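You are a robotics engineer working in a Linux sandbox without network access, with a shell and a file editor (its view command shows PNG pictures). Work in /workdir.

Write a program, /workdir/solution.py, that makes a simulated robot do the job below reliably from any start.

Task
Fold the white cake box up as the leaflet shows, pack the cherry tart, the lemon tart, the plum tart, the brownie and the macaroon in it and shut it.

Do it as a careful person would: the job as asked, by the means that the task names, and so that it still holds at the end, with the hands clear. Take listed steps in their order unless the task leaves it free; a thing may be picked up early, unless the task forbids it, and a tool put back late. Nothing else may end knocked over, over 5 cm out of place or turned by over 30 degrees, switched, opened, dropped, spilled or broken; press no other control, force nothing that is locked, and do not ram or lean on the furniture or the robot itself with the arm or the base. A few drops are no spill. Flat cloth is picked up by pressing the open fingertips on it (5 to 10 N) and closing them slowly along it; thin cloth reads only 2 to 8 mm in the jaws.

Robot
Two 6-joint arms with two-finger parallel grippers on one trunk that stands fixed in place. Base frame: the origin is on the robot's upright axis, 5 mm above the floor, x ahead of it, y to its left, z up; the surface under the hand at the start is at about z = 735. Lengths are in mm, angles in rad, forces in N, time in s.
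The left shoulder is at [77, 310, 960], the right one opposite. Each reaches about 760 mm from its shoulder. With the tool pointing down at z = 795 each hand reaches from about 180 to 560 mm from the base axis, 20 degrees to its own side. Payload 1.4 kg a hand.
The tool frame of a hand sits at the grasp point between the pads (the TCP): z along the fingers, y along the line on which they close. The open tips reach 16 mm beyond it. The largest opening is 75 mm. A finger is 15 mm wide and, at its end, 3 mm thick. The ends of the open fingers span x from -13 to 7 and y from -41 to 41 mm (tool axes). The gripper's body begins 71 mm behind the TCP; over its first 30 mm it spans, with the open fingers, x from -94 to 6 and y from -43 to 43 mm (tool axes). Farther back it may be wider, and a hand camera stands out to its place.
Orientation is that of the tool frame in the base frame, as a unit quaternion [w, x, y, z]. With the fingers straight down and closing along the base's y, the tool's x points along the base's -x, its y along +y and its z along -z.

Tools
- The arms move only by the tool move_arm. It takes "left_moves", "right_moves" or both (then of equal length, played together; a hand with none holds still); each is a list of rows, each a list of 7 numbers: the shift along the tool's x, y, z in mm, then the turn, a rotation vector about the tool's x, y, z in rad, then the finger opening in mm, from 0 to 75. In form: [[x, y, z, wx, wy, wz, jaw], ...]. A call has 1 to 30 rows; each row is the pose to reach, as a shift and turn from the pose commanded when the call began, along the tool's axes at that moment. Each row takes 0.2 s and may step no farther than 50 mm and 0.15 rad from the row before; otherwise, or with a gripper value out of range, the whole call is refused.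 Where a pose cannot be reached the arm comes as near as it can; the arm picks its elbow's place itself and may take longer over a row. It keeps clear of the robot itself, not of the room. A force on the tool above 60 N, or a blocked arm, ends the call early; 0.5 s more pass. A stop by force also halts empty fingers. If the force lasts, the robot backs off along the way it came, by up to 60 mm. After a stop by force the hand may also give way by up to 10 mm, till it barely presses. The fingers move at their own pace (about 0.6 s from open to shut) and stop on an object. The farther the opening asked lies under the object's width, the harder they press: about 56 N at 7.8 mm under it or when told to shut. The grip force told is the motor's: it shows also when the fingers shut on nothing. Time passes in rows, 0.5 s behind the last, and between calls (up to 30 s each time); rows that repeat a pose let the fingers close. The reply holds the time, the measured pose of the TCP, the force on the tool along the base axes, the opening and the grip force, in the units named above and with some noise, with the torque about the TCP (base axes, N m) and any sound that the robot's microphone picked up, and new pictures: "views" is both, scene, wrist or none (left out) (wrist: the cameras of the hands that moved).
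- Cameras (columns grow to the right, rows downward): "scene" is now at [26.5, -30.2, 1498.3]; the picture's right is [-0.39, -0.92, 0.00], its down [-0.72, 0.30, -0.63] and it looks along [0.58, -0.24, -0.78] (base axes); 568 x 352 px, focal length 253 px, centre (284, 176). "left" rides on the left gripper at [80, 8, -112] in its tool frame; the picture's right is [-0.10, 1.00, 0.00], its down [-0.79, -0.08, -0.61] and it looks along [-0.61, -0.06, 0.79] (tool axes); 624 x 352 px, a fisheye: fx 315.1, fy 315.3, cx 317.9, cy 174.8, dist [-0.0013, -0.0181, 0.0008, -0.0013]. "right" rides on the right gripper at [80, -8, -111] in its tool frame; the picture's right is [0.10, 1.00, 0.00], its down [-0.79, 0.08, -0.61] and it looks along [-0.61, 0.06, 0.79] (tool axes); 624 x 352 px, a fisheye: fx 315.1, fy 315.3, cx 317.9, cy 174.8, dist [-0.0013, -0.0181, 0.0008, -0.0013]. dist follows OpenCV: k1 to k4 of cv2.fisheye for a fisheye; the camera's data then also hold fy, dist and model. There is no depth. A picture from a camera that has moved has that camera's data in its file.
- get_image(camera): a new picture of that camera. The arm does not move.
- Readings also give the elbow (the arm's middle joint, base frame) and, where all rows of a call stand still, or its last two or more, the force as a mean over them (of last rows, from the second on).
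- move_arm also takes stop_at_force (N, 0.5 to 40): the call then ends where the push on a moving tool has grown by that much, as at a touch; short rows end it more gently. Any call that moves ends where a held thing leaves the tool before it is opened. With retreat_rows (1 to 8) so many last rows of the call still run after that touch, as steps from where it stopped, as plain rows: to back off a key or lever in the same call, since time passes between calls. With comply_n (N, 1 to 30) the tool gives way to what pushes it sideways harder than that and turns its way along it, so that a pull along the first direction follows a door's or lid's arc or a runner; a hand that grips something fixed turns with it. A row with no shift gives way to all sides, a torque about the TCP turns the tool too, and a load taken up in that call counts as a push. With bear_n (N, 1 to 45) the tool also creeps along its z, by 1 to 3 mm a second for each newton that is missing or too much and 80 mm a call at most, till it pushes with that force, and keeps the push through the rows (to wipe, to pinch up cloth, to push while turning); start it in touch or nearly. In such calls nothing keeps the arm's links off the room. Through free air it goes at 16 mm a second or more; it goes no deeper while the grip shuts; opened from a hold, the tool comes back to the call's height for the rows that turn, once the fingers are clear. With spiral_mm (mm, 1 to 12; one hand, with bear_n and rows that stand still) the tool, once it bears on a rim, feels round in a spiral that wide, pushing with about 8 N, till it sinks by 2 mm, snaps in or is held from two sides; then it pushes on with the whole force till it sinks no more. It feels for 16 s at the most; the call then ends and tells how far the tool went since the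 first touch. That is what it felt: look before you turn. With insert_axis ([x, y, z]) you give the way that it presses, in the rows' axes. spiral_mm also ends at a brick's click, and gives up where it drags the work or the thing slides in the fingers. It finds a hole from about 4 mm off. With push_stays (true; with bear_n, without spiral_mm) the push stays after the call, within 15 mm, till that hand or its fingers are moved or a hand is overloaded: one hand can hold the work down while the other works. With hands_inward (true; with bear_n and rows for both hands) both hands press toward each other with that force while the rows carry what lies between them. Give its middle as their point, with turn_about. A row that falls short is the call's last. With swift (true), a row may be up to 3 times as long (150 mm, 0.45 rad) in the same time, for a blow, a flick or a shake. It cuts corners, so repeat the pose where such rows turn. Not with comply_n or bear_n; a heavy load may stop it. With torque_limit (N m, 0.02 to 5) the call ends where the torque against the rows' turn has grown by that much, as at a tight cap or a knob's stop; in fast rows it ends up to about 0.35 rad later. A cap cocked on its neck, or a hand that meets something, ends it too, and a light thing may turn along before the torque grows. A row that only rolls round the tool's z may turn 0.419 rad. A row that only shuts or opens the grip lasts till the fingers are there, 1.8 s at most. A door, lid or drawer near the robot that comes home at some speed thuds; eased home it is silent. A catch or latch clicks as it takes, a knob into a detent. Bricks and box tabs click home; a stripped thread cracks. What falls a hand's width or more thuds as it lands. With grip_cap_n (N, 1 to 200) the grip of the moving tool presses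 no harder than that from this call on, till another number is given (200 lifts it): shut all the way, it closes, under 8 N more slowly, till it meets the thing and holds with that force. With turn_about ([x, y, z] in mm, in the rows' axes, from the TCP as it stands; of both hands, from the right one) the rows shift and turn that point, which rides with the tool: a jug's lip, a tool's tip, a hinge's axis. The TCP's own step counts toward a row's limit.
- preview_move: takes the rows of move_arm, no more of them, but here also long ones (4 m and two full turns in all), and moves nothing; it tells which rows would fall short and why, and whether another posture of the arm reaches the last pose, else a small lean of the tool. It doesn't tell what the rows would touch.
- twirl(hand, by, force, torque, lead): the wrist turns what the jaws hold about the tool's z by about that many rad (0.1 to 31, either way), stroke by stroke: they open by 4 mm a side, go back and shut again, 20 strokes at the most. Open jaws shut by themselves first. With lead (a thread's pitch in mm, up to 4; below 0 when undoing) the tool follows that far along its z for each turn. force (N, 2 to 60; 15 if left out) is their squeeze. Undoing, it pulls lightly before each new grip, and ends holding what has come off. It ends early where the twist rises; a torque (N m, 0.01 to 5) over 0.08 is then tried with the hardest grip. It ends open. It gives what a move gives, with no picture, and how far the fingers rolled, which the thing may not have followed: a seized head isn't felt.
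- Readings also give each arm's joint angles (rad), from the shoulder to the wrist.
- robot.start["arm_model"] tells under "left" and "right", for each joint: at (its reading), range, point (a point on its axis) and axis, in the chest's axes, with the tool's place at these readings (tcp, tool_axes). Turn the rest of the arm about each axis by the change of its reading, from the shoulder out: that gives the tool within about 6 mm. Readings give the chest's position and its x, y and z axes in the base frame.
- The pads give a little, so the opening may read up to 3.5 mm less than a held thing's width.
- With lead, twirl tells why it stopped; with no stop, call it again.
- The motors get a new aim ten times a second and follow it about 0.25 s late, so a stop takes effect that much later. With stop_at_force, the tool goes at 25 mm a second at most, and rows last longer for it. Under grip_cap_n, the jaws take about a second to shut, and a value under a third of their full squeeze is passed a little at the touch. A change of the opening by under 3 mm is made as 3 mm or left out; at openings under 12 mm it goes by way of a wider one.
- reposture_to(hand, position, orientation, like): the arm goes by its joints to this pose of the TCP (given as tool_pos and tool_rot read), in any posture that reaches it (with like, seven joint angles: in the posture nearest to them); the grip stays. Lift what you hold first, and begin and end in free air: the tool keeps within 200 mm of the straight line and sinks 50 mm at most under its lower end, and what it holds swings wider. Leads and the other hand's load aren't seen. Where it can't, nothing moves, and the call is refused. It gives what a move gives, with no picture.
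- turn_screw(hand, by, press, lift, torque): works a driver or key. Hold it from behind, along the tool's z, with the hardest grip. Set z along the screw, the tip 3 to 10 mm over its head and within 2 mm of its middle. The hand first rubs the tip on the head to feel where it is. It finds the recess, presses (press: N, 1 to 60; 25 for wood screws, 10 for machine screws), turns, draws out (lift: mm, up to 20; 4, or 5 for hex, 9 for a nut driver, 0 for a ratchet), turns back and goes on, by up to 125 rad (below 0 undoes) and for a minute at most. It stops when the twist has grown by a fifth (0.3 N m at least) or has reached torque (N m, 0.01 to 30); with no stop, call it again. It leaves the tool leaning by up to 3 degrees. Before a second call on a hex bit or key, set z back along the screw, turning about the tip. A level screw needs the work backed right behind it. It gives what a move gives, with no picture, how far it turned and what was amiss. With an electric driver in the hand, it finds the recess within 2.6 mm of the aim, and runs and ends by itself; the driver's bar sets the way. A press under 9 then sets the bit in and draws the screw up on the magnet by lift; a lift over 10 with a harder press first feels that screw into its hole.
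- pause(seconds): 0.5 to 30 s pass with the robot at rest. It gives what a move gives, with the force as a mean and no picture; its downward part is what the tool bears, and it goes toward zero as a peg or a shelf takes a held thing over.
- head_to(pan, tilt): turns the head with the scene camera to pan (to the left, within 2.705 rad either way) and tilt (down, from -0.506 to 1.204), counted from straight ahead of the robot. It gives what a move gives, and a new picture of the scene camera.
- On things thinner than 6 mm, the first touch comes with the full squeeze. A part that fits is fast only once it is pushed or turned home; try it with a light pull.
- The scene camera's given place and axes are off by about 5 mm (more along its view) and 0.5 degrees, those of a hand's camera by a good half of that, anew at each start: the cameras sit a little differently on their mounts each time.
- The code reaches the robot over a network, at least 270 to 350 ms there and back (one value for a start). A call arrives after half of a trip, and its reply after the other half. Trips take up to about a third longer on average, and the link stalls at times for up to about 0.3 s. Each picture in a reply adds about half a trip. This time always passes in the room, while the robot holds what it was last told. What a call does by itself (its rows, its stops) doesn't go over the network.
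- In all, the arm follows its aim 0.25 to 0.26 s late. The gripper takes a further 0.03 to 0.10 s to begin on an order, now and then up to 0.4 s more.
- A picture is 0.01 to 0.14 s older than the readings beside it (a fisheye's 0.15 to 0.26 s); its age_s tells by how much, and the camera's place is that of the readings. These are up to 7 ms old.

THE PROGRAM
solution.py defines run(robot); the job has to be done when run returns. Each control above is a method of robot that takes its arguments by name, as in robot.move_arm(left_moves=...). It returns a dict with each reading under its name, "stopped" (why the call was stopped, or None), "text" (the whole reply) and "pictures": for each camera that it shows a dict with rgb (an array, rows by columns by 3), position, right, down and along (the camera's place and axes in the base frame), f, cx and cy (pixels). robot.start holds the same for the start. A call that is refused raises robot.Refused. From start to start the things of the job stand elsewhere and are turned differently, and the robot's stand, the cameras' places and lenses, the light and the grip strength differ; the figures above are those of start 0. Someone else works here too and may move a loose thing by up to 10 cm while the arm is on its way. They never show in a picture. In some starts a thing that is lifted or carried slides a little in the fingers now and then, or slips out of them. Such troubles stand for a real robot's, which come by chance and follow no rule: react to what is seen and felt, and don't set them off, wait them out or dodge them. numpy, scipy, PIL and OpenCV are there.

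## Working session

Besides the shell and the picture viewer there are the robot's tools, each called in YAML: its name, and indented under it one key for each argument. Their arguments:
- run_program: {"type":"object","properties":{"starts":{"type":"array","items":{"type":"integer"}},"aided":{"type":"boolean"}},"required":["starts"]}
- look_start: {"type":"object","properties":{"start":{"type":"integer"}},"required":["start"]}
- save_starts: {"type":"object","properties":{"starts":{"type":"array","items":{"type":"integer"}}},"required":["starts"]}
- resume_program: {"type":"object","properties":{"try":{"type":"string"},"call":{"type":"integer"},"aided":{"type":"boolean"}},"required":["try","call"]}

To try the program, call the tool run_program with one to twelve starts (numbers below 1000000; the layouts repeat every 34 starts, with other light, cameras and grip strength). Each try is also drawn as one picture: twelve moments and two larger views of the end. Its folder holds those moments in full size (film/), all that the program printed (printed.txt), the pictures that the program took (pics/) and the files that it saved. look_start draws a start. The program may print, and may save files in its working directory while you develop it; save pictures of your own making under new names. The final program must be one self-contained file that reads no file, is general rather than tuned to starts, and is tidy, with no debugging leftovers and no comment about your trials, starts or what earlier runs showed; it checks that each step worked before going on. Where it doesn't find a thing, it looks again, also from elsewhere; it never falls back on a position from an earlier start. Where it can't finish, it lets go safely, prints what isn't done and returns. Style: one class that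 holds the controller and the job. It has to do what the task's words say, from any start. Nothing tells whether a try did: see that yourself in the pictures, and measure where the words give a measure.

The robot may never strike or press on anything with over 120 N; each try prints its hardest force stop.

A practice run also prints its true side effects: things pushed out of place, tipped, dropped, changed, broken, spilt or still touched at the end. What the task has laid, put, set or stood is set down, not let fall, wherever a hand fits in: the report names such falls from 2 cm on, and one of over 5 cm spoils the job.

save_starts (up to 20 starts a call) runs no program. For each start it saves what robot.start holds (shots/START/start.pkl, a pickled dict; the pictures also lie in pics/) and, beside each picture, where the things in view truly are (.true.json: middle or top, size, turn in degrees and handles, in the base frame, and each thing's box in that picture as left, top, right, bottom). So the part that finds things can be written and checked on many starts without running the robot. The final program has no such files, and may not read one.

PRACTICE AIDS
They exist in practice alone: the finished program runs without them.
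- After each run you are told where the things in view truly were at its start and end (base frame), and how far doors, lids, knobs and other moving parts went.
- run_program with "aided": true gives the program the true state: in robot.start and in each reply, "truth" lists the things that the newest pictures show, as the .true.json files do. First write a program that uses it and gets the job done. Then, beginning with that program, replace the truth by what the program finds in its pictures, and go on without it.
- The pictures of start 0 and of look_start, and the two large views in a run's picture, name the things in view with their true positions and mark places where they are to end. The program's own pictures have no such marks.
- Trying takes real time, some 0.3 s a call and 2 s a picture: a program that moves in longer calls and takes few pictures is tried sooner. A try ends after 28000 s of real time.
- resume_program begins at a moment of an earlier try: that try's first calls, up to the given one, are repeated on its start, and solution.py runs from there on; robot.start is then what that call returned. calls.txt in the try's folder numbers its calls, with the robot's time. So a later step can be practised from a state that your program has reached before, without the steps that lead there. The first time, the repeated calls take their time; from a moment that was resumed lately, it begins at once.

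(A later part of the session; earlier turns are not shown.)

run_program:
  starts: [112,113,114,115,116,117,118,119,120,121,122,123]
  aided: true

```text
start 112: the program ran to its end; ended at 1181 s after 304 calls; force stops 0; side effects: none; picture: runs/159_start112/film.png
truly, at the start (base frame, mm): white cake box middle [452.0, -123.0, 748.0], turned 157.0 degrees; cherry tart middle [595.0, 182.0, 769.0], turned 14.0 degrees; white cake box inside top [451.0, -125.0, 749.0], turned 157.0 degrees; lemon tart middle [517.0, 164.0, 769.0], turned 51.0 degrees; plum tart middle [439.0, 146.0, 769.0], turned 88.0 degrees; brownie middle [544.0, 246.0, 770.0], turned 22.0 degrees; macaroon middle [456.0, 226.0, 771.0], turned 14.0 degrees; white cake box right side middle [344.0, -78.0, 748.0], turned to 0.0 degrees (shut 90.0, open 0.0); white cake box right back ear middle [303.0, -176.0, 748.0], turned to 0.0 degrees (shut 90.0, open 0.0); white cake box right front ear middle [386.0, 23.0, 748.0], turned to 0.0 degrees (shut 90.0, open 0.0); white cake box back wall middle [411.0, -222.0, 748.0], turned to -0.0 degrees (shut 90.0, open 0.0); white cake box right lid wing middle [271.0, -277.0, 748.0], turned to 0.0 degrees (shut 90.0, open 0.0); white cake box front wall middle [493.0, -24.0, 748.0], turned to -0.0 degrees (shut 90.0, open 0.0); white cake box wall top middle [503.0, -2.0, 748.0], turned to -0.0 degrees (shut 90.0, open 0.0); white cake box lid middle [371.0, -316.0, 748.0], turned to -0.0 degrees (shut 90.0, open 0.0); white cake box inner wall middle [512.0, 20.0, 748.0], turned to -0.0 degrees (shut 90.0, open 0.0)
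truly, at the end (base frame, mm): white cake box middle [428.0, -79.0, 748.0], turned -174.0 degrees; white cake box inside top [429.0, -80.0, 749.0], turned -174.0 degrees; white cake box right back ear middle [364.0, -169.0, 768.0], turned to 89.5 degrees (shut 90.0, open 0.0); white cake box back wall middle [437.0, -165.0, 768.0], turned to 89.2 degrees (shut 90.0, open 0.0); cooling board middle [509.0, 200.0, 752.0], turned 104.0 degrees
truly, parts that move: white cake box right side turns from 90 (shut) to 0 (open) degrees: 0 at the start, 0 to 141.9 on the way, 89.8 at the end; white cake box right back ear turns from 90 (shut) to 0 (open) degrees: 0 at the start, -16 to 172 on the way, 89.5 at the end; white cake box right front ear turns from 90 (shut) to 0 (open) degrees: 0 at the start, -16.1 to 144.7 on the way, 89.5 at the end; white cake box back wall turns from 90 (shut) to 0 (open) degrees: -0 at the start, -1.2 to 90.7 on the way, 89.2 at the end; white cake box right lid wing turns from 90 (shut) to 0 (open) degrees: 0 at the start, 0 to 164.9 on the way, 88.9 at the end; white cake box front wall turns from 90 (shut) to 0 (open) degrees: -0 at the start, -0.1 to 91.9 on the way, 89.3 at the end; white cake box wall top turns from 90 (shut) to 0 (open) degrees: -0 at the start, -0 to 117.7 on the way, 90.2 at the end; white cake box lid turns from 90 (shut) to 0 (open) degrees: -0 at the start, -1 to 93.1 on the way, 93.1 at the end
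The box is folded, packed and shut.

start 113: the program ran to its end; ended at 1348 s after 326 calls; force stops 0; side effects: none; picture: runs/159_start113/film.png
truly, at the start (base frame, mm): white cake box middle [515.0, -235.0, 741.0], turned 164.0 degrees; cherry tart middle [423.0, 113.0, 763.0], turned -157.0 degrees; white cake box inside top [514.0, -236.0, 743.0], turned 164.0 degrees; lemon tart middle [497.0, 143.0, 763.0], turned -120.0 degrees; plum tart middle [571.0, 173.0, 763.0], turned -83.0 degrees; brownie middle [484.0, 58.0, 764.0], turned -149.0 degrees; macaroon middle [567.0, 91.0, 764.0], turned -157.0 degrees; white cake box right side middle [402.0, -203.0, 741.0], turned to 0.0 degrees (shut 90.0, open 0.0); white cake box right front ear middle [432.0, -98.0, 741.0], turned to -0.0 degrees (shut 90.0, open 0.0); white cake box right back ear middle [373.0, -305.0, 741.0], turned to 0.0 degrees (shut 90.0, open 0.0); white cake box front wall middle [544.0, -131.0, 741.0], turned to -0.0 degrees (shut 90.0, open 0.0); white cake box wall top middle [550.0, -108.0, 741.0], turned to 0.0 degrees (shut 90.0, open 0.0); white cake box back wall middle [485.0, -338.0, 741.0], turned to 0.0 degrees (shut 90.0, open 0.0); white cake box right lid wing middle [353.0, -409.0, 741.0], turned to 0.0 degrees (shut 90.0, open 0.0); white cake box inner wall middle [557.0, -86.0, 741.0], turned to 0.0 degrees (shut 90.0, open 0.0); white cake box lid middle [458.0, -436.0, 741.0], turned to -0.0 degrees (shut 90.0, open 0.0)
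truly, at the end (base frame, mm): white cake box middle [442.0, -119.0, 741.0], turned -175.0 degrees; white cake box inside top [443.0, -121.0, 743.0], turned -175.0 degrees; white cake box back wall middle [450.0, -206.0, 762.0], turned to 88.6 degrees (shut 90.0, open 0.0); white cake box right lid wing middle [350.0, -131.0, 763.0], turned to 87.4 degrees (shut 90.0, open 0.0); white cake box right side middle [346.0, -128.0, 762.0], turned to 89.8 degrees (shut 90.0, open 0.0); white cake box lid middle [443.0, -125.0, 779.0], turned to 93.6 degrees (shut 90.0, open 0.0)
truly, parts that move: white cake box right side turns from 90 (shut) to 0 (open) degrees: 0 at the start, 0 to 141.9 on the way, 89.8 at the end; white cake box right front ear turns from 90 (shut) to 0 (open) degrees: -0 at the start, -16.6 to 145.8 on the way, 89.5 at the end; white cake box right back ear turns from 90 (shut) to 0 (open) degrees: 0 at the start, -16.5 to 172 on the way, 89.4 at the end; white cake box front wall turns from 90 (shut) to 0 (open) degrees: -0 at the start, -0.1 to 91.3 on the way, 89.3 at the end; white cake box wall top turns from 90 (shut) to 0 (open) degrees: 0 at the start, -0.1 to 123.9 on the way, 90.9 at the end; white cake box back wall turns from 90 (shut) to 0 (open) degrees: 0 at the start, -0.1 to 90.7 on the way, 88.6 at the end; white cake box right lid wing turns from 90 (shut) to 0 (open) degrees: 0 at the start, 0 to 161 on the way, 87.4 at the end; white cake box inner wall turns from 90 (shut) to 0 (open) degrees: 0 at the start, -1.2 to 108.3 on the way, 88.1 at the end
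The box is folded, packed and shut.

start 114: the program ran to its end; ended at 1129 s after 285 calls; force stops 0; side effects: none; picture: runs/159_start114/film.png
truly, at the start (base frame, mm): white cake box middle [457.0, -122.0, 743.0], turned 158.0 degrees; cherry tart middle [433.0, 292.0, 765.0], turned 67.0 degrees; white cake box inside top [456.0, -124.0, 745.0], turned 158.0 degrees; lemon tart middle [400.0, 219.0, 765.0], turned 104.0 degrees; plum tart middle [368.0, 146.0, 765.0], turned 141.0 degrees; brownie middle [350.0, 290.0, 766.0], turned 75.0 degrees; macaroon middle [314.0, 208.0, 766.0], turned 67.0 degrees; white cake box right side middle [348.0, -79.0, 743.0], turned to 0.0 degrees (shut 90.0, open 0.0); white cake box right front ear middle [388.0, 22.0, 743.0], turned to 0.0 degrees (shut 90.0, open 0.0); white cake box right back ear middle [309.0, -178.0, 743.0], turned to 0.0 degrees (shut 90.0, open 0.0); cooling board middle [366.0, 234.0, 748.0], turned 157.0 degrees; white cake box front wall middle [496.0, -23.0, 743.0], turned to -0.0 degrees (shut 90.0, open 0.0); white cake box wall top middle [505.0, 0.0, 743.0], turned to -0.0 degrees (shut 90.0, open 0.0); white cake box back wall middle [417.0, -222.0, 743.0], turned to -0.0 degrees (shut 90.0, open 0.0); white cake box right lid wing middle [278.0, -279.0, 743.0], turned to 0.0 degrees (shut 90.0, open 0.0); white cake box inner wall middle [514.0, 21.0, 743.0], turned to 0.0 degrees (shut 90.0, open 0.0)
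truly, at the end (base frame, mm): white cake box middle [418.0, -81.0, 743.0], turned -174.0 degrees; white cake box inside top [419.0, -82.0, 745.0], turned -174.0 degrees; cooling board middle [366.0, 234.0, 748.0], turned 157.0 degrees; white cake box right back ear middle [354.0, -171.0, 764.0], turned to 89.3 degrees (shut 90.0, open 0.0); white cake box back wall middle [428.0, -168.0, 764.0], turned to 87.6 degrees (shut 90.0, open 0.0)
truly, parts that move: white cake box right side turns from 90 (shut) to 0 (open) degrees: 0 at the start, 0 to 145.1 on the way, 89.5 at the end; white cake box right front ear turns from 90 (shut) to 0 (open) degrees: 0 at the start, -23.6 to 147.9 on the way, 89.5 at the end; white cake box right back ear turns from 90 (shut) to 0 (open) degrees: 0 at the start, -23.6 to 172 on the way, 89.3 at the end; white cake box front wall turns from 90 (shut) to 0 (open) degrees: -0 at the start, -0 to 90 on the way, 89.3 at the end; white cake box wall top turns from 90 (shut) to 0 (open) degrees: -0 at the start, -0 to 120.5 on the way, 91.1 at the end; white cake box back wall turns from 90 (shut) to 0 (open) degrees: -0 at the start, -0.1 to 90.8 on the way, 87.6 at the end; white cake box right lid wing turns from 90 (shut) to 0 (open) degrees: 0 at the start, 0 to 163.6 on the way, 89.1 at the end; white cake box inner wall turns from 90 (shut) to 0 (open) degrees: 0 at the start, -1.2 to 109.8 on the way, 88.1 at the end
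The box is folded, packed and shut.

start 115: the program ran to its end; ended at 1198 s after 299 calls; force stops 0; side effects: none; picture: runs/159_start115/film.png
truly, at the start (base frame, mm): white cake box middle [376.0, -135.0, 747.0], turned -179.0 degrees; cherry tart middle [300.0, 186.0, 768.0], turned -110.0 degrees; white cake box inside top [376.0, -137.0, 748.0], turned -179.0 degrees; lemon tart middle [328.0, 261.0, 768.0], turned -73.0 degrees; plum tart middle [356.0, 336.0, 768.0], turned -36.0 degrees; brownie middle [383.0, 194.0, 769.0], turned -102.0 degrees; macaroon middle [414.0, 279.0, 770.0], turned -110.0 degrees; white cake box right front ear middle [258.0, -28.0, 747.0], turned to 0.0 degrees (shut 90.0, open 0.0); white cake box right side middle [259.0, -137.0, 747.0], turned to 0.0 degrees (shut 90.0, open 0.0); white cake box front wall middle [375.0, -28.0, 747.0], turned to -0.0 degrees (shut 90.0, open 0.0); white cake box wall top middle [374.0, -4.0, 747.0], turned to -0.0 degrees (shut 90.0, open 0.0); white cake box inner wall middle [374.0, 19.0, 747.0], turned to 0.0 degrees (shut 90.0, open 0.0); cooling board middle [363.0, 249.0, 751.0], turned -20.0 degrees; white cake box right back ear middle [260.0, -243.0, 747.0], turned to 0.0 degrees (shut 90.0, open 0.0); white cake box left front ear middle [492.0, -25.0, 747.0], turned to 0.0 degrees (shut 90.0, open 0.0); white cake box back wall middle [377.0, -243.0, 747.0], turned to -0.0 degrees (shut 90.0, open 0.0)
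truly, at the end (base frame, mm): white cake box middle [420.0, -70.0, 747.0], turned -175.0 degrees; white cake box inside top [420.0, -72.0, 748.0], turned -175.0 degrees; cooling board middle [363.0, 249.0, 751.0], turned -20.0 degrees; white cake box right back ear middle [354.0, -160.0, 767.0], turned to 89.3 degrees (shut 90.0, open 0.0); white cake box back wall middle [427.0, -158.0, 767.0], turned to 87.1 degrees (shut 90.0, open 0.0)
truly, parts that move: white cake box right front ear turns from 90 (shut) to 0 (open) degrees: 0 at the start, -21.5 to 146.7 on the way, 89.5 at the end; white cake box right side turns from 90 (shut) to 0 (open) degrees: 0 at the start, 0 to 143.8 on the way, 89.7 at the end; white cake box front wall turns from 90 (shut) to 0 (open) degrees: -0 at the start, -0.1 to 90.7 on the way, 89.3 at the end; white cake box wall top turns from 90 (shut) to 0 (open) degrees: -0 at the start, -0.2 to 120.7 on the way, 90.6 at the end; white cake box inner wall turns from 90 (shut) to 0 (open) degrees: 0 at the start, -1.1 to 107.7 on the way, 88.5 at the end; white cake box right back ear turns from 90 (shut) to 0 (open) degrees: 0 at the start, -21.5 to 172 on the way, 89.3 at the end; white cake box left front ear turns from 90 (shut) to 0 (open) degrees: 0 at the start, -13.5 to 146.3 on the way, 89.5 at the end; white cake box back wall turns from 90 (shut) to 0 (open) degrees: -0 at the start, -0.4 to 90.7 on the way, 87.1 at the end
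The box is folded, packed and shut.

start 116: the program ran to its end; ended at 1289 s after 301 calls; force stops 0; side effects: none; picture: runs/159_start116/film.png
truly, at the start (base frame, mm): white cake box middle [394.0, -280.0, 737.0], turned 165.0 degrees; cherry tart middle [428.0, 33.0, 758.0], turned -72.0 degrees; white cake box inside top [394.0, -282.0, 739.0], turned 165.0 degrees; lemon tart middle [405.0, 109.0, 758.0], turned -35.0 degrees; plum tart middle [381.0, 186.0, 758.0], turned 2.0 degrees; brownie middle [489.0, 89.0, 759.0], turned -64.0 degrees; macaroon middle [462.0, 175.0, 760.0], turned -72.0 degrees; white cake box right front ear middle [309.0, -145.0, 737.0], turned to -0.0 degrees (shut 90.0, open 0.0); white cake box right side middle [281.0, -250.0, 737.0], turned to -0.0 degrees (shut 90.0, open 0.0); cooling board middle [440.0, 121.0, 741.0], turned 18.0 degrees; white cake box front wall middle [422.0, -177.0, 737.0], turned to -0.1 degrees (shut 90.0, open 0.0); white cake box wall top middle [428.0, -154.0, 737.0], turned to 0.0 degrees (shut 90.0, open 0.0); white cake box inner wall middle [434.0, -131.0, 737.0], turned to 0.0 degrees (shut 90.0, open 0.0); white cake box right back ear middle [254.0, -353.0, 737.0], turned to 0.0 degrees (shut 90.0, open 0.0); white cake box back wall middle [366.0, -384.0, 737.0], turned to -0.0 degrees (shut 90.0, open 0.0); white cake box left front ear middle [535.0, -206.0, 737.0], turned to -0.0 degrees (shut 90.0, open 0.0)
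truly, at the end (base frame, mm): white cake box middle [419.0, -119.0, 737.0], turned 179.0 degrees; white cake box inside top [419.0, -121.0, 738.0], turned 179.0 degrees; white cake box right back ear middle [344.0, -201.0, 757.0], turned to 89.3 degrees (shut 90.0, open 0.0); white cake box back wall middle [417.0, -207.0, 758.0], turned to 87.1 degrees (shut 90.0, open 0.0); white cake box right lid wing middle [328.0, -122.0, 759.0], turned to 91.8 degrees (shut 90.0, open 0.0); white cake box right side middle [323.0, -117.0, 758.0], turned to 90.5 degrees (shut 90.0, open 0.0); white cake box lid middle [419.0, -126.0, 775.0], turned to 95.2 degrees (shut 90.0, open 0.0); box leaflet middle [647.0, -320.0, 868.0], turned -97.0 degrees
truly, parts that move: white cake box right front ear turns from 90 (shut) to 0 (open) degrees: -0 at the start, -13.4 to 144.1 on the way, 89.5 at the end; white cake box right side turns from 90 (shut) to 0 (open) degrees: -0 at the start, -0 to 141.9 on the way, 90.5 at the end; white cake box front wall turns from 90 (shut) to 0 (open) degrees: -0.1 at the start, -0.1 to 89.8 on the way, 89.3 at the end; white cake box wall top turns from 90 (shut) to 0 (open) degrees: 0 at the start, -0.1 to 123.8 on the way, 90 at the end; white cake box inner wall turns from 90 (shut) to 0 (open) degrees: 0 at the start, -1.1 to 109.5 on the way, 89.1 at the end; white cake box right back ear turns from 90 (shut) to 0 (open) degrees: 0 at the start, -13.4 to 172 on the way, 89.3 at the end; white cake box back wall turns from 90 (shut) to 0 (open) degrees: -0 at the start, -0.5 to 90.8 on the way, 87.1 at the end; white cake box left front ear turns from 90 (shut) to 0 (open) degrees: -0 at the start, -12.7 to 151.7 on the way, 89.5 at the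 end
The box is folded, packed and shut.

start 117: the program ran to its end; ended at 1107 s after 279 calls; force stops 0; side effects: brownie broken; picture: runs/159_start117/film.png
truly, at the start (base frame, mm): white cake box middle [378.0, -174.0, 751.0], turned 145.0 degrees; cherry tart middle [509.0, 173.0, 772.0], turned 37.0 degrees; white cake box inside top [377.0, -175.0, 752.0], turned 145.0 degrees; lemon tart middle [444.0, 126.0, 772.0], turned 74.0 degrees; plum tart middle [380.0, 78.0, 772.0], turned 111.0 degrees; brownie middle [436.0, 212.0, 773.0], turned 45.0 degrees; macaroon middle [363.0, 158.0, 774.0], turned 37.0 degrees; cooling board middle [422.0, 155.0, 755.0], turned 127.0 degrees; white cake box right side middle [282.0, -107.0, 751.0], turned to 0.0 degrees (shut 90.0, open 0.0); white cake box right back ear middle [221.0, -194.0, 751.0], turned to 0.0 degrees (shut 90.0, open 0.0); white cake box back wall middle [316.0, -262.0, 751.0], turned to -0.0 degrees (shut 90.0, open 0.0); white cake box right front ear middle [345.0, -18.0, 751.0], turned to 0.0 degrees (shut 90.0, open 0.0); white cake box front wall middle [439.0, -86.0, 751.0], turned to -0.0 degrees (shut 90.0, open 0.0); white cake box wall top middle [453.0, -67.0, 751.0], turned to -0.0 degrees (shut 90.0, open 0.0); white cake box inner wall middle [467.0, -47.0, 751.0], turned to 0.0 degrees (shut 90.0, open 0.0); white cake box right lid wing middle [168.0, -286.0, 751.0], turned to 0.0 degrees (shut 90.0, open 0.0)
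truly, at the end (base frame, mm): white cake box middle [384.0, -153.0, 751.0], turned -166.0 degrees; white cake box inside top [384.0, -155.0, 752.0], turned -166.0 degrees; white cake box right back ear middle [332.0, -252.0, 771.0], turned to 89.3 degrees (shut 90.0, open 0.0); white cake box back wall middle [404.0, -239.0, 771.0], turned to 87.1 degrees (shut 90.0, open 0.0); white cake box right lid wing middle [296.0, -180.0, 773.0], turned to 90.4 degrees (shut 90.0, open 0.0); white cake box right side middle [290.0, -176.0, 771.0], turned to 89.5 degrees (shut 90.0, open 0.0); white cake box lid middle [385.0, -160.0, 788.0], turned to 95.2 degrees (shut 90.0, open 0.0); cooling board middle [423.0, 155.0, 755.0], turned 127.0 degrees
truly, parts that move: white cake box right side turns from 90 (shut) to 0 (open) degrees: 0 at the start, 0 to 146.3 on the way, 89.5 at the end; white cake box right back ear turns from 90 (shut) to 0 (open) degrees: 0 at the start, -23.7 to 172 on the way, 89.3 at the end; white cake box back wall turns from 90 (shut) to 0 (open) degrees: -0 at the start, -0.2 to 90.7 on the way, 87.1 at the end; white cake box right front ear turns from 90 (shut) to 0 (open) degrees: 0 at the start, -23.3 to 149.4 on the way, 89.5 at the end; white cake box front wall turns from 90 (shut) to 0 (open) degrees: -0 at the start, -0.1 to 91.3 on the way, 89.3 at the end; white cake box wall top turns from 90 (shut) to 0 (open) degrees: -0 at the start, -0 to 127.1 on the way, 90.9 at the end; white cake box inner wall turns from 90 (shut) to 0 (open) degrees: 0 at the start, -1.1 to 108.3 on the way, 88.3 at the end; white cake box right lid wing turns from 90 (shut) to 0 (open) degrees: 0 at the start, 0 to 164.2 on the way, 90.4 at the end
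The box is folded, packed and shut.

start 118: the program ran to its end; ended at 1377 s after 358 calls; force stops 0; side effects: none; picture: runs/159_start118/film.png
truly, at the start (base frame, mm): white cake box middle [495.0, -22.0, 750.0], turned -178.0 degrees; cherry tart middle [531.0, 290.0, 771.0], turned -25.0 degrees; white cake box inside top [495.0, -24.0, 751.0], turned -178.0 degrees; lemon tart middle [459.0, 325.0, 771.0], turned 12.0 degrees; plum tart middle [388.0, 360.0, 771.0], turned 49.0 degrees; brownie middle [532.0, 373.0, 772.0], turned -17.0 degrees; macaroon middle [451.0, 412.0, 773.0], turned -25.0 degrees; white cake box right side middle [378.0, -26.0, 750.0], turned to 0.0 degrees (shut 90.0, open 0.0); white cake box right front ear middle [374.0, 83.0, 750.0], turned to 0.0 degrees (shut 90.0, open 0.0); white cake box right back ear middle [382.0, -133.0, 750.0], turned to 0.0 degrees (shut 90.0, open 0.0); white cake box front wall middle [491.0, 85.0, 750.0], turned to -0.0 degrees (shut 90.0, open 0.0); white cake box right lid wing middle [395.0, -238.0, 750.0], turned to 0.0 degrees (shut 90.0, open 0.0); white cake box back wall middle [499.0, -129.0, 750.0], turned to -0.0 degrees (shut 90.0, open 0.0); white cake box wall top middle [490.0, 109.0, 750.0], turned to -0.0 degrees (shut 90.0, open 0.0); white cake box inner wall middle [489.0, 132.0, 750.0], turned to 0.0 degrees (shut 90.0, open 0.0); cooling board middle [475.0, 359.0, 754.0], turned 65.0 degrees
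truly, at the end (base frame, mm): white cake box middle [448.0, -35.0, 750.0], turned -172.0 degrees; white cake box inside top [448.0, -37.0, 751.0], turned -172.0 degrees; cooling board middle [475.0, 359.0, 754.0], turned 65.0 degrees; white cake box right back ear middle [387.0, -128.0, 771.0], turned to 89.3 degrees (shut 90.0, open 0.0)
truly, parts that move: white cake box right side turns from 90 (shut) to 0 (open) degrees: 0 at the start, 0 to 146.9 on the way, 89.6 at the end; white cake box right front ear turns from 90 (shut) to 0 (open) degrees: 0 at the start, -27.9 to 149 on the way, 89.5 at the end; white cake box right back ear turns from 90 (shut) to 0 (open) degrees: 0 at the start, -27.9 to 172 on the way, 89.3 at the end; white cake box front wall turns from 90 (shut) to 0 (open) degrees: -0 at the start, -0.1 to 89.8 on the way, 89.3 at the end; white cake box right lid wing turns from 90 (shut) to 0 (open) degrees: 0 at the start, 0 to 162.8 on the way, 89 at the end; white cake box back wall turns from 90 (shut) to 0 (open) degrees: -0 at the start, -0.2 to 90.7 on the way, 87.1 at the end; white cake box wall top turns from 90 (shut) to 0 (open) degrees: -0 at the start, -0 to 112.8 on the way, 90.9 at the end; white cake box inner wall turns from 90 (shut) to 0 (open) degrees: 0 at the start, -1.1 to 108.9 on the way, 88.1 at the end
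The box is folded, packed and shut.

start 119: the program ran to its end; ended at 1249 s after 307 calls; force stops 0; side effects: none; picture: runs/159_start119/film.png
truly, at the start (base frame, mm): white cake box middle [407.0, -139.0, 737.0], turned -177.0 degrees; cherry tart middle [449.0, 129.0, 758.0], turned -96.0 degrees; white cake box inside top [407.0, -141.0, 738.0], turned -177.0 degrees; lemon tart middle [458.0, 208.0, 758.0], turned -59.0 degrees; plum tart middle [467.0, 288.0, 758.0], turned -22.0 degrees; brownie middle [527.0, 156.0, 759.0], turned -88.0 degrees; macaroon middle [537.0, 245.0, 760.0], turned -96.0 degrees; white cake box right front ear middle [284.0, -37.0, 737.0], turned to 0.0 degrees (shut 90.0, open 0.0); white cake box right side middle [290.0, -146.0, 737.0], turned to 0.0 degrees (shut 90.0, open 0.0); white cake box front wall middle [401.0, -32.0, 737.0], turned to -0.0 degrees (shut 90.0, open 0.0); white cake box wall top middle [400.0, -9.0, 737.0], turned to -0.0 degrees (shut 90.0, open 0.0); white cake box inner wall middle [398.0, 15.0, 737.0], turned to 0.0 degrees (shut 90.0, open 0.0); white cake box right back ear middle [296.0, -252.0, 737.0], turned to 0.0 degrees (shut 90.0, open 0.0); white cake box back wall middle [413.0, -247.0, 737.0], turned to -0.0 degrees (shut 90.0, open 0.0); white cake box left front ear middle [518.0, -24.0, 737.0], turned to 0.0 degrees (shut 90.0, open 0.0); white cake box left side middle [524.0, -133.0, 737.0], turned to 0.0 degrees (shut 90.0, open 0.0)
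truly, at the end (base frame, mm): white cake box inside top [414.0, -143.0, 738.0], turned -167.0 degrees; white cake box right back ear middle [360.0, -239.0, 757.0], turned to 89.3 degrees (shut 90.0, open 0.0); white cake box back wall middle [433.0, -227.0, 757.0], turned to 87.0 degrees (shut 90.0, open 0.0); white cake box right lid wing middle [324.0, -166.0, 759.0], turned to 87.3 degrees (shut 90.0, open 0.0); white cake box right side middle [319.0, -162.0, 757.0], turned to 89.5 degrees (shut 90.0, open 0.0); white cake box lid middle [415.0, -148.0, 774.0], turned to 95.3 degrees (shut 90.0, open 0.0)
truly, parts that move: white cake box right front ear turns from 90 (shut) to 0 (open) degrees: 0 at the start, -10 to 148.5 on the way, 89.5 at the end; white cake box right side turns from 90 (shut) to 0 (open) degrees: 0 at the start, 0 to 139 on the way, 89.5 at the end; white cake box front wall turns from 90 (shut) to 0 (open) degrees: -0 at the start, -0 to 90.4 on the way, 89.3 at the end; white cake box wall top turns from 90 (shut) to 0 (open) degrees: -0 at the start, -0 to 124.2 on the way, 90.8 at the end; white cake box inner wall turns from 90 (shut) to 0 (open) degrees: 0 at the start, -1.2 to 109 on the way, 88.3 at the end; white cake box right back ear turns from 90 (shut) to 0 (open) degrees: 0 at the start, -10 to 172 on the way, 89.3 at the end; white cake box back wall turns from 90 (shut) to 0 (open) degrees: -0 at the start, -0.1 to 90.7 on the way, 87 at the end; white cake box left front ear turns from 90 (shut) to 0 (open) degrees: 0 at the start, -12.5 to 145.5 on the way, 89.5 at the end
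The box is folded, packed and shut.

start 120: the program ran to its end; ended at 1272 s after 307 calls; force stops 0; side effects: none; picture: runs/159_start120/film.png
truly, at the start (base frame, mm): white cake box middle [329.0, -169.0, 743.0], turned -171.0 degrees; cherry tart middle [475.0, 95.0, 765.0], turned -101.0 degrees; white cake box inside top [330.0, -171.0, 745.0], turned -171.0 degrees; lemon tart middle [491.0, 173.0, 765.0], turned -64.0 degrees; plum tart middle [507.0, 252.0, 765.0], turned -27.0 degrees; brownie middle [556.0, 115.0, 766.0], turned -93.0 degrees; macaroon middle [574.0, 203.0, 766.0], turned -101.0 degrees; white cake box front wall middle [312.0, -63.0, 743.0], turned to -0.0 degrees (shut 90.0, open 0.0); white cake box wall top middle [308.0, -40.0, 743.0], turned to -0.0 degrees (shut 90.0, open 0.0); white cake box inner wall middle [304.0, -16.0, 743.0], turned to 0.0 degrees (shut 90.0, open 0.0); white cake box left front ear middle [427.0, -42.0, 743.0], turned to 0.0 degrees (shut 90.0, open 0.0); white cake box right front ear middle [196.0, -81.0, 743.0], turned to -0.0 degrees (shut 90.0, open 0.0); white cake box left side middle [445.0, -150.0, 743.0], turned to 0.0 degrees (shut 90.0, open 0.0); white cake box right side middle [214.0, -188.0, 743.0], turned to 0.0 degrees (shut 90.0, open 0.0); white cake box back wall middle [347.0, -275.0, 743.0], turned to -0.0 degrees (shut 90.0, open 0.0); cooling board middle [528.0, 166.0, 748.0], turned -11.0 degrees
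truly, at the end (base frame, mm): white cake box middle [400.0, -71.0, 743.0], turned -175.0 degrees; white cake box inside top [400.0, -72.0, 745.0], turned -175.0 degrees; white cake box right back ear middle [335.0, -161.0, 764.0], turned to 89.3 degrees (shut 90.0, open 0.0); white cake box back wall middle [408.0, -158.0, 764.0], turned to 87.1 degrees (shut 90.0, open 0.0)
truly, parts that move: white cake box front wall turns from 90 (shut) to 0 (open) degrees: -0 at the start, -0.1 to 90.5 on the way, 89.3 at the end; white cake box wall top turns from 90 (shut) to 0 (open) degrees: -0 at the start, -0.1 to 119.6 on the way, 90.9 at the end; white cake box inner wall turns from 90 (shut) to 0 (open) degrees: 0 at the start, -1.1 to 110.4 on the way, 88.2 at the end; white cake box left front ear turns from 90 (shut) to 0 (open) degrees: 0 at the start, -18.1 to 147 on the way, 89.5 at the end; white cake box right front ear turns from 90 (shut) to 0 (open) degrees: -0 at the start, -19.7 to 140.9 on the way, 89.5 at the end; white cake box left side turns from 90 (shut) to 0 (open) degrees: 0 at the start, 0 to 144.4 on the way, 89.5 at the end; white cake box right side turns from 90 (shut) to 0 (open) degrees: 0 at the start, 0 to 145.1 on the way, 90.2 at the end; white cake box back wall turns from 90 (shut) to 0 (open) degrees: -0 at the start, -0.1 to 90.8 on the way, 87.1 at the end
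The box is folded, packed and shut.

start 121: the program ran to its end; ended at 1095 s after 243 calls; force stops 0; side effects: none; picture: runs/159_start121/film.png
truly, at the start (base frame, mm): white cake box middle [480.0, -255.0, 745.0], turned 159.0 degrees; cherry tart middle [415.0, 105.0, 767.0], turned -130.0 degrees; white cake box inside top [479.0, -257.0, 747.0], turned 159.0 degrees; lemon tart middle [467.0, 166.0, 767.0], turned -93.0 degrees; plum tart middle [520.0, 226.0, 767.0], turned -56.0 degrees; brownie middle [495.0, 84.0, 768.0], turned -122.0 degrees; macaroon middle [554.0, 152.0, 768.0], turned -130.0 degrees; white cake box right side middle [371.0, -213.0, 745.0], turned to 0.0 degrees (shut 90.0, open 0.0); white cake box right front ear middle [410.0, -111.0, 745.0], turned to 0.0 degrees (shut 90.0, open 0.0); white cake box right back ear middle [332.0, -312.0, 745.0], turned to 0.0 degrees (shut 90.0, open 0.0); white cake box front wall middle [519.0, -155.0, 745.0], turned to -0.0 degrees (shut 90.0, open 0.0); white cake box wall top middle [528.0, -133.0, 745.0], turned to -0.0 degrees (shut 90.0, open 0.0); white cake box inner wall middle [536.0, -111.0, 745.0], turned to 0.0 degrees (shut 90.0, open 0.0); white cake box back wall middle [441.0, -355.0, 745.0], turned to -0.0 degrees (shut 90.0, open 0.0); white cake box right lid wing middle [303.0, -414.0, 745.0], turned to 0.0 degrees (shut 90.0, open 0.0); white cake box left side middle [589.0, -298.0, 745.0], turned to 0.0 degrees (shut 90.0, open 0.0)
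truly, at the end (base frame, mm): white cake box middle [501.0, -231.0, 746.0], turned -178.0 degrees; cherry tart middle [415.0, 105.0, 767.0], turned -130.0 degrees; white cake box inside top [501.0, -233.0, 747.0], turned -178.0 degrees; lemon tart middle [467.0, 166.0, 767.0], turned -93.0 degrees; plum tart middle [520.0, 226.0, 767.0], turned -56.0 degrees; brownie middle [495.0, 84.0, 768.0], turned -122.0 degrees; macaroon middle [554.0, 152.0, 768.0], turned -130.0 degrees; white cake box right lid wing middle [402.0, -447.0, 746.0], turned to 0.1 degrees (shut 90.0, open 0.0); white cake box right back ear middle [428.0, -318.0, 769.0], turned to 87.7 degrees (shut 90.0, open 0.0); white cake box lid middle [509.0, -440.0, 746.0], turned to -0.0 degrees (shut 90.0, open 0.0); white cake box right side middle [401.0, -235.0, 766.0], turned to 81.7 degrees (shut 90.0, open 0.0); white cake box lid flap middle [513.0, -538.0, 746.0], turned to 0.0 degrees (shut 90.0, open 0.0); white cake box back wall middle [505.0, -338.0, 746.0], turned to 0.0 degrees (shut 90.0, open 0.0); white cake box left back ear middle [579.0, -312.0, 768.0], turned to 88.4 degrees (shut 90.0, open 0.0); white cake box right front ear middle [423.0, -147.0, 769.0], turned to 79.9 degrees (shut 90.0, open 0.0); white cake box left lid wing middle [617.0, -439.0, 746.0], turned to 0.5 degrees (shut 90.0, open 0.0)
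truly, parts that move: white cake box right side turns from 90 (shut) to 0 (open) degrees: 0 at the start, 0 to 138.2 on the way, 81.7 at the end; white cake box right front ear turns from 90 (shut) to 0 (open) degrees: 0 at the start, -8.2 to 146.5 on the way, 79.9 at the end; white cake box right back ear turns from 90 (shut) to 0 (open) degrees: 0 at the start, -8.2 to 172 on the way, 87.7 at the end; white cake box front wall turns from 90 (shut) to 0 (open) degrees: -0 at the start, -0.1 to 88.5 on the way, 49.7 at the end; white cake box wall top turns from 90 (shut) to 0 (open) degrees: -0 at the start, -0 to 18 on the way, 6.5 at the end; white cake box inner wall turns from 90 (shut) to 0 (open) degrees: 0 at the start, -0.5 to 131.4 on the way, 73.4 at the end; white cake box back wall turns from 90 (shut) to 0 (open) degrees: -0 at the start, -0.3 to 0.3 on the way, 0 at the end; white cake box right lid wing turns from 90 (shut) to 0 (open) degrees: 0 at the start, 0 to 0.1 on the way, 0.1 at the end
Not done: roll the inner wall over and lock its tabs, fold the right wing in, fold the left wing in, fold the flap in, fold the back wall up, bring the box to where it can be shut, pack the cherry tart, pack the lemon tart, pack the plum tart, pack the brownie, pack the macaroon, shut the lid.

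start 122: the program ran to its end; ended at 1430 s after 416 calls; force stops 0; side effects: none; picture: runs/159_start122/film.png
truly, at the start (base frame, mm): white cake box middle [417.0, -49.0, 747.0], turned -174.0 degrees; cherry tart middle [408.0, 350.0, 768.0], turned 107.0 degrees; white cake box inside top [418.0, -50.0, 749.0], turned -174.0 degrees; lemon tart middle [430.0, 273.0, 768.0], turned 144.0 degrees; plum tart middle [453.0, 196.0, 768.0], turned -179.0 degrees; brownie middle [346.0, 294.0, 770.0], turned 115.0 degrees; macaroon middle [372.0, 208.0, 770.0], turned 107.0 degrees; white cake box right side middle [301.0, -61.0, 747.0], turned to 0.0 degrees (shut 90.0, open 0.0); white cake box right front ear middle [290.0, 47.0, 747.0], turned to 0.0 degrees (shut 90.0, open 0.0); white cake box right back ear middle [312.0, -167.0, 747.0], turned to 0.0 degrees (shut 90.0, open 0.0); white cake box front wall middle [406.0, 58.0, 747.0], turned to -0.0 degrees (shut 90.0, open 0.0); white cake box wall top middle [404.0, 82.0, 747.0], turned to -0.0 degrees (shut 90.0, open 0.0); white cake box inner wall middle [401.0, 105.0, 747.0], turned to 0.0 degrees (shut 90.0, open 0.0); white cake box back wall middle [429.0, -155.0, 747.0], turned to -0.0 degrees (shut 90.0, open 0.0); cooling board middle [395.0, 262.0, 752.0], turned -163.0 degrees; white cake box right lid wing middle [332.0, -271.0, 747.0], turned to 0.0 degrees (shut 90.0, open 0.0)
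truly, at the end (base frame, mm): white cake box inside top [422.0, -78.0, 749.0], turned -174.0 degrees; cooling board middle [395.0, 262.0, 752.0], turned -163.0 degrees; white cake box right back ear middle [357.0, -166.0, 768.0], turned to 89.3 degrees (shut 90.0, open 0.0); white cake box back wall middle [431.0, -163.0, 768.0], turned to 87.1 degrees (shut 90.0, open 0.0)
truly, parts that move: white cake box right side turns from 90 (shut) to 0 (open) degrees: 0 at the start, 0 to 138.3 on the way, 89.5 at the end; white cake box right front ear turns from 90 (shut) to 0 (open) degrees: 0 at the start, -8.4 to 149.3 on the way, 89.5 at the end; white cake box right back ear turns from 90 (shut) to 0 (open) degrees: 0 at the start, -8.4 to 167.6 on the way, 89.3 at the end; white cake box front wall turns from 90 (shut) to 0 (open) degrees: -0 at the start, -0.1 to 91 on the way, 89.3 at the end; white cake box wall top turns from 90 (shut) to 0 (open) degrees: -0 at the start, -0 to 121.9 on the way, 91 at the end; white cake box inner wall turns from 90 (shut) to 0 (open) degrees: 0 at the start, -1.1 to 110 on the way, 88.2 at the end; white cake box back wall turns from 90 (shut) to 0 (open) degrees: -0 at the start, -0.1 to 90.7 on the way, 87.1 at the end; white cake box right lid wing turns from 90 (shut) to 0 (open) degrees: 0 at the start, 0 to 165 on the way, 87.6 at the end
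The box is folded, packed and shut.

start 123: the program ran to its end; ended at 1267 s after 324 calls; force stops 0; side effects: none; picture: runs/159_start123/film.png
truly, at the start (base frame, mm): white cake box middle [526.0, -194.0, 732.0], turned 161.0 degrees; cherry tart middle [592.0, 184.0, 754.0], turned 26.0 degrees; white cake box inside top [525.0, -195.0, 734.0], turned 161.0 degrees; lemon tart middle [519.0, 151.0, 754.0], turned 63.0 degrees; plum tart middle [447.0, 117.0, 754.0], turned 100.0 degrees; brownie middle [528.0, 237.0, 755.0], turned 34.0 degrees; macaroon middle [446.0, 199.0, 755.0], turned 26.0 degrees; white cake box right side middle [415.0, -155.0, 732.0], turned to 0.0 degrees (shut 90.0, open 0.0); white cake box right front ear middle [451.0, -52.0, 732.0], turned to 0.0 degrees (shut 90.0, open 0.0); white cake box right back ear middle [380.0, -256.0, 732.0], turned to 0.0 degrees (shut 90.0, open 0.0); white cake box front wall middle [561.0, -92.0, 732.0], turned to -0.0 degrees (shut 90.0, open 0.0); white cake box wall top middle [569.0, -70.0, 732.0], turned to -0.0 degrees (shut 90.0, open 0.0); white cake box inner wall middle [576.0, -48.0, 732.0], turned to 0.0 degrees (shut 90.0, open 0.0); white cake box back wall middle [490.0, -295.0, 732.0], turned to -0.0 degrees (shut 90.0, open 0.0); white cake box right lid wing middle [354.0, -358.0, 732.0], turned to 0.0 degrees (shut 90.0, open 0.0); cooling board middle [503.0, 184.0, 737.0], turned 116.0 degrees
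truly, at the end (base frame, mm): white cake box middle [427.0, -90.0, 732.0], turned -178.0 degrees; white cake box inside top [428.0, -91.0, 734.0], turned -178.0 degrees; white cake box right back ear middle [358.0, -176.0, 753.0], turned to 89.5 degrees (shut 90.0, open 0.0); white cake box back wall middle [431.0, -176.0, 753.0], turned to 89.6 degrees (shut 90.0, open 0.0)
truly, parts that move: white cake box right side turns from 90 (shut) to 0 (open) degrees: 0 at the start, 0 to 146.7 on the way, 89.5 at the end; white cake box right front ear turns from 90 (shut) to 0 (open) degrees: 0 at the start, -27.9 to 146.6 on the way, 89.5 at the end; white cake box right back ear turns from 90 (shut) to 0 (open) degrees: 0 at the start, -27.9 to 171.6 on the way, 89.5 at the end; white cake box front wall turns from 90 (shut) to 0 (open) degrees: -0 at the start, -0.5 to 90.6 on the way, 89.3 at the end; white cake box wall top turns from 90 (shut) to 0 (open) degrees: -0 at the start, -0 to 121.7 on the way, 90.9 at the end; white cake box inner wall turns from 90 (shut) to 0 (open) degrees: 0 at the start, -0.9 to 105.4 on the way, 88.1 at the end; white cake box back wall turns from 90 (shut) to 0 (open) degrees: -0 at the start, -0.1 to 90.8 on the way, 89.6 at the end; white cake box right lid wing turns from 90 (shut) to 0 (open) degrees: 0 at the start, 0 to 163.8 on the way, 89.8 at the end
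The box is folded, packed and shut.
```

```bash
cd /workdir/dev; cat sm.sh; W=130 N=8 ./sm.sh 159; python3 en.py '159*'
```

```text
#!/bin/bash
# sm.sh RUN : failures and stops of each start
for d in /workdir/runs/$1_start*; do echo "== ${d##*/}: slides $(grep -c 'SLIDE\|DRAG' $d/notes.txt)"; grep -E 'FAIL|EXC|END|!!' $d/notes.txt | grep -v 'held thing left' | sed 's/  */ /g' | cut -c1-${W:-170} | head -${N:-12}; cat $d/printed.txt | tail -1 | cut -c1-100; done
== 159_start112: slides 4
122 !! left hand out of reach, approached as far as the arm can: row 6 (row 6: the arm would meet the other arm; short by 8.0 mm a
122 FAIL a move ended early (out of reach) ['double_wall:1461', 'squeeze_home:1421', 'move:483']
124 !! left hand out of reach, approached as far as the arm can: row 5 (row 5: joint 4 at its end (1 is at the shoulder); short by
140 !! heard: click, click squeeze_home
304 END t 1180 cpu 96
The box is folded, packed and shut.
== 159_start113: slides 4
156 !! heard: click, click squeeze_home
272 FAIL the brownie is not where it was ['pack:1963', 'take:1947', 'find_near:2272', 'find_near:1819']
326 END t 1348 cpu 155
The box is folded, packed and shut.
== 159_start114: slides 3
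129 !! heard: click, click squeeze_home
285 END t 1128 cpu 98
The box is folded, packed and shut.
== 159_start115: slides 3
138 !! heard: click, click squeeze_home
299 END t 1197 cpu 110
The box is folded, packed and shut.
== 159_start116: slides 6
137 !! heard: click, click squeeze_home
301 END t 1288 cpu 187
The box is folded, packed and shut.
== 159_start117: slides 2
131 !! heard: click, click squeeze_home
279 END t 1107 cpu 104
The box is folded, packed and shut.
== 159_start118: slides 9
 42 FAIL the left arm cannot reach a pose ['<lambda>:2126', 'fold_flap:1219', 'bend:2241', 'bend:1196', 'move:458', 'aims:437']
180 !! heard: click, click squeeze_home
282 FAIL the lemon tart is not where it was ['pack:1963', 'take:1947', 'find_near:2272', 'find_near:1819']
358 END t 1376 cpu 133
The box is folded, packed and shut.
== 159_start119: slides 2
143 !! heard: click, click squeeze_home
307 END t 1248 cpu 150
The box is folded, packed and shut.
== 159_start120: slides 6
149 !! heard: click, click squeeze_home
307 END t 1271 cpu 191
The box is folded, packed and shut.
== 159_start121: slides 4
172 FAIL the inner wall jams on the ears ['double_wall:1460', 'roll_down:1391']
191 FAIL the inner wall jams on the ears ['double_wall:1460', 'roll_down:1391']
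216 FAIL the inner wall jams on the ears ['double_wall:1460', 'roll_down:1391']
239 FAIL the inner wall jams on the ears ['double_wall:1460', 'roll_down:1391']
243 END t 1095 cpu 120
Not done: roll the inner wall over and lock its tabs, fold the right wing in, fold the left wing in,
== 159_start122: slides 3
187 !! heard: click, click squeeze_home
416 END t 1429 cpu 100
The box is folded, packed and shut.
== 159_start123: slides 4
155 !! heard: click, click squeeze_home
324 END t 1266 cpu 121
The box is folded, packed and shut.
159_start112 back=89 lid=93 flap=87 wingR=89 wingL=91? front=89 z 37.0 est  c[-49 39] l[-52 -31] p[47 28] b[ 47 -35] m[-5 0]
159_start113 back=89 lid=94 flap=88? wingR=87 wingL=90 front=89 z 38.0 est  c[-48 41] l[40 47] p[-50 -30] b[ 46 -42] m[ -6 -36]
159_start114 back=88 lid=95 flap=84 wingR=89 wingL=91 front=89 z 38.0 est  c[-46 27] l[-51 -33] p[50 33] b[ 46 -34] m[-3 -1]
159_start115 back=87 lid=95 flap=84 wingR=90 wingL=91 front=89 z 37.0 est  c[-52 43] l[-53 -29] p[47 40] b[ 45 -31] m[-6 6]
159_start116 back=87 lid=95 flap=84 wingR=92 wingL=89 front=89 z 38.0 est  c[-47 42] l[-48 -32] p[51 29] b[ 47 -33] m[-3 -3]
159_start117 back=87 lid=95 flap=84 wingR=90 wingL=89 front=89 z 37.0 est  c[-47 43] l[50 44] p[-46 -33] b[ 45 -30] m[7 8]
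159_start118 back=87 lid=95 flap=84 wingR=89 wingL=89 front=89 z 38.0 est  c[-51 44] l[-49 -28] p[50 40] b[ 49 -36] m[-4 8]
159_start119 back=87 lid=95 flap=84 wingR=87 wingL=88 front=89 z 37.0 est  c[-45 36] l[51 38] p[-49 -26] b[ 45 -34] m[1 8]
159_start120 back=87 lid=95 flap=84 wingR=91 wingL=90 front=89 z 38.0 est  c[-48 36] l[-51 -29] p[47 37] b[ 45 -34] m[-7 7]
159_start122 back=87 lid=95 flap=84 wingR=88 wingL=88 front=89 z 38.0 est  c[-47 30] l[-54 -32] p[51 43] b[ 46 -32] m[-1 1]
159_start123 back=90 lid=93 flap=88? wingR=90 wingL=95 front=89 z 38.0 est  c[-49 42] l[-52 -25] p[47 35] b[ 48 -34] m[-4 -2]
```

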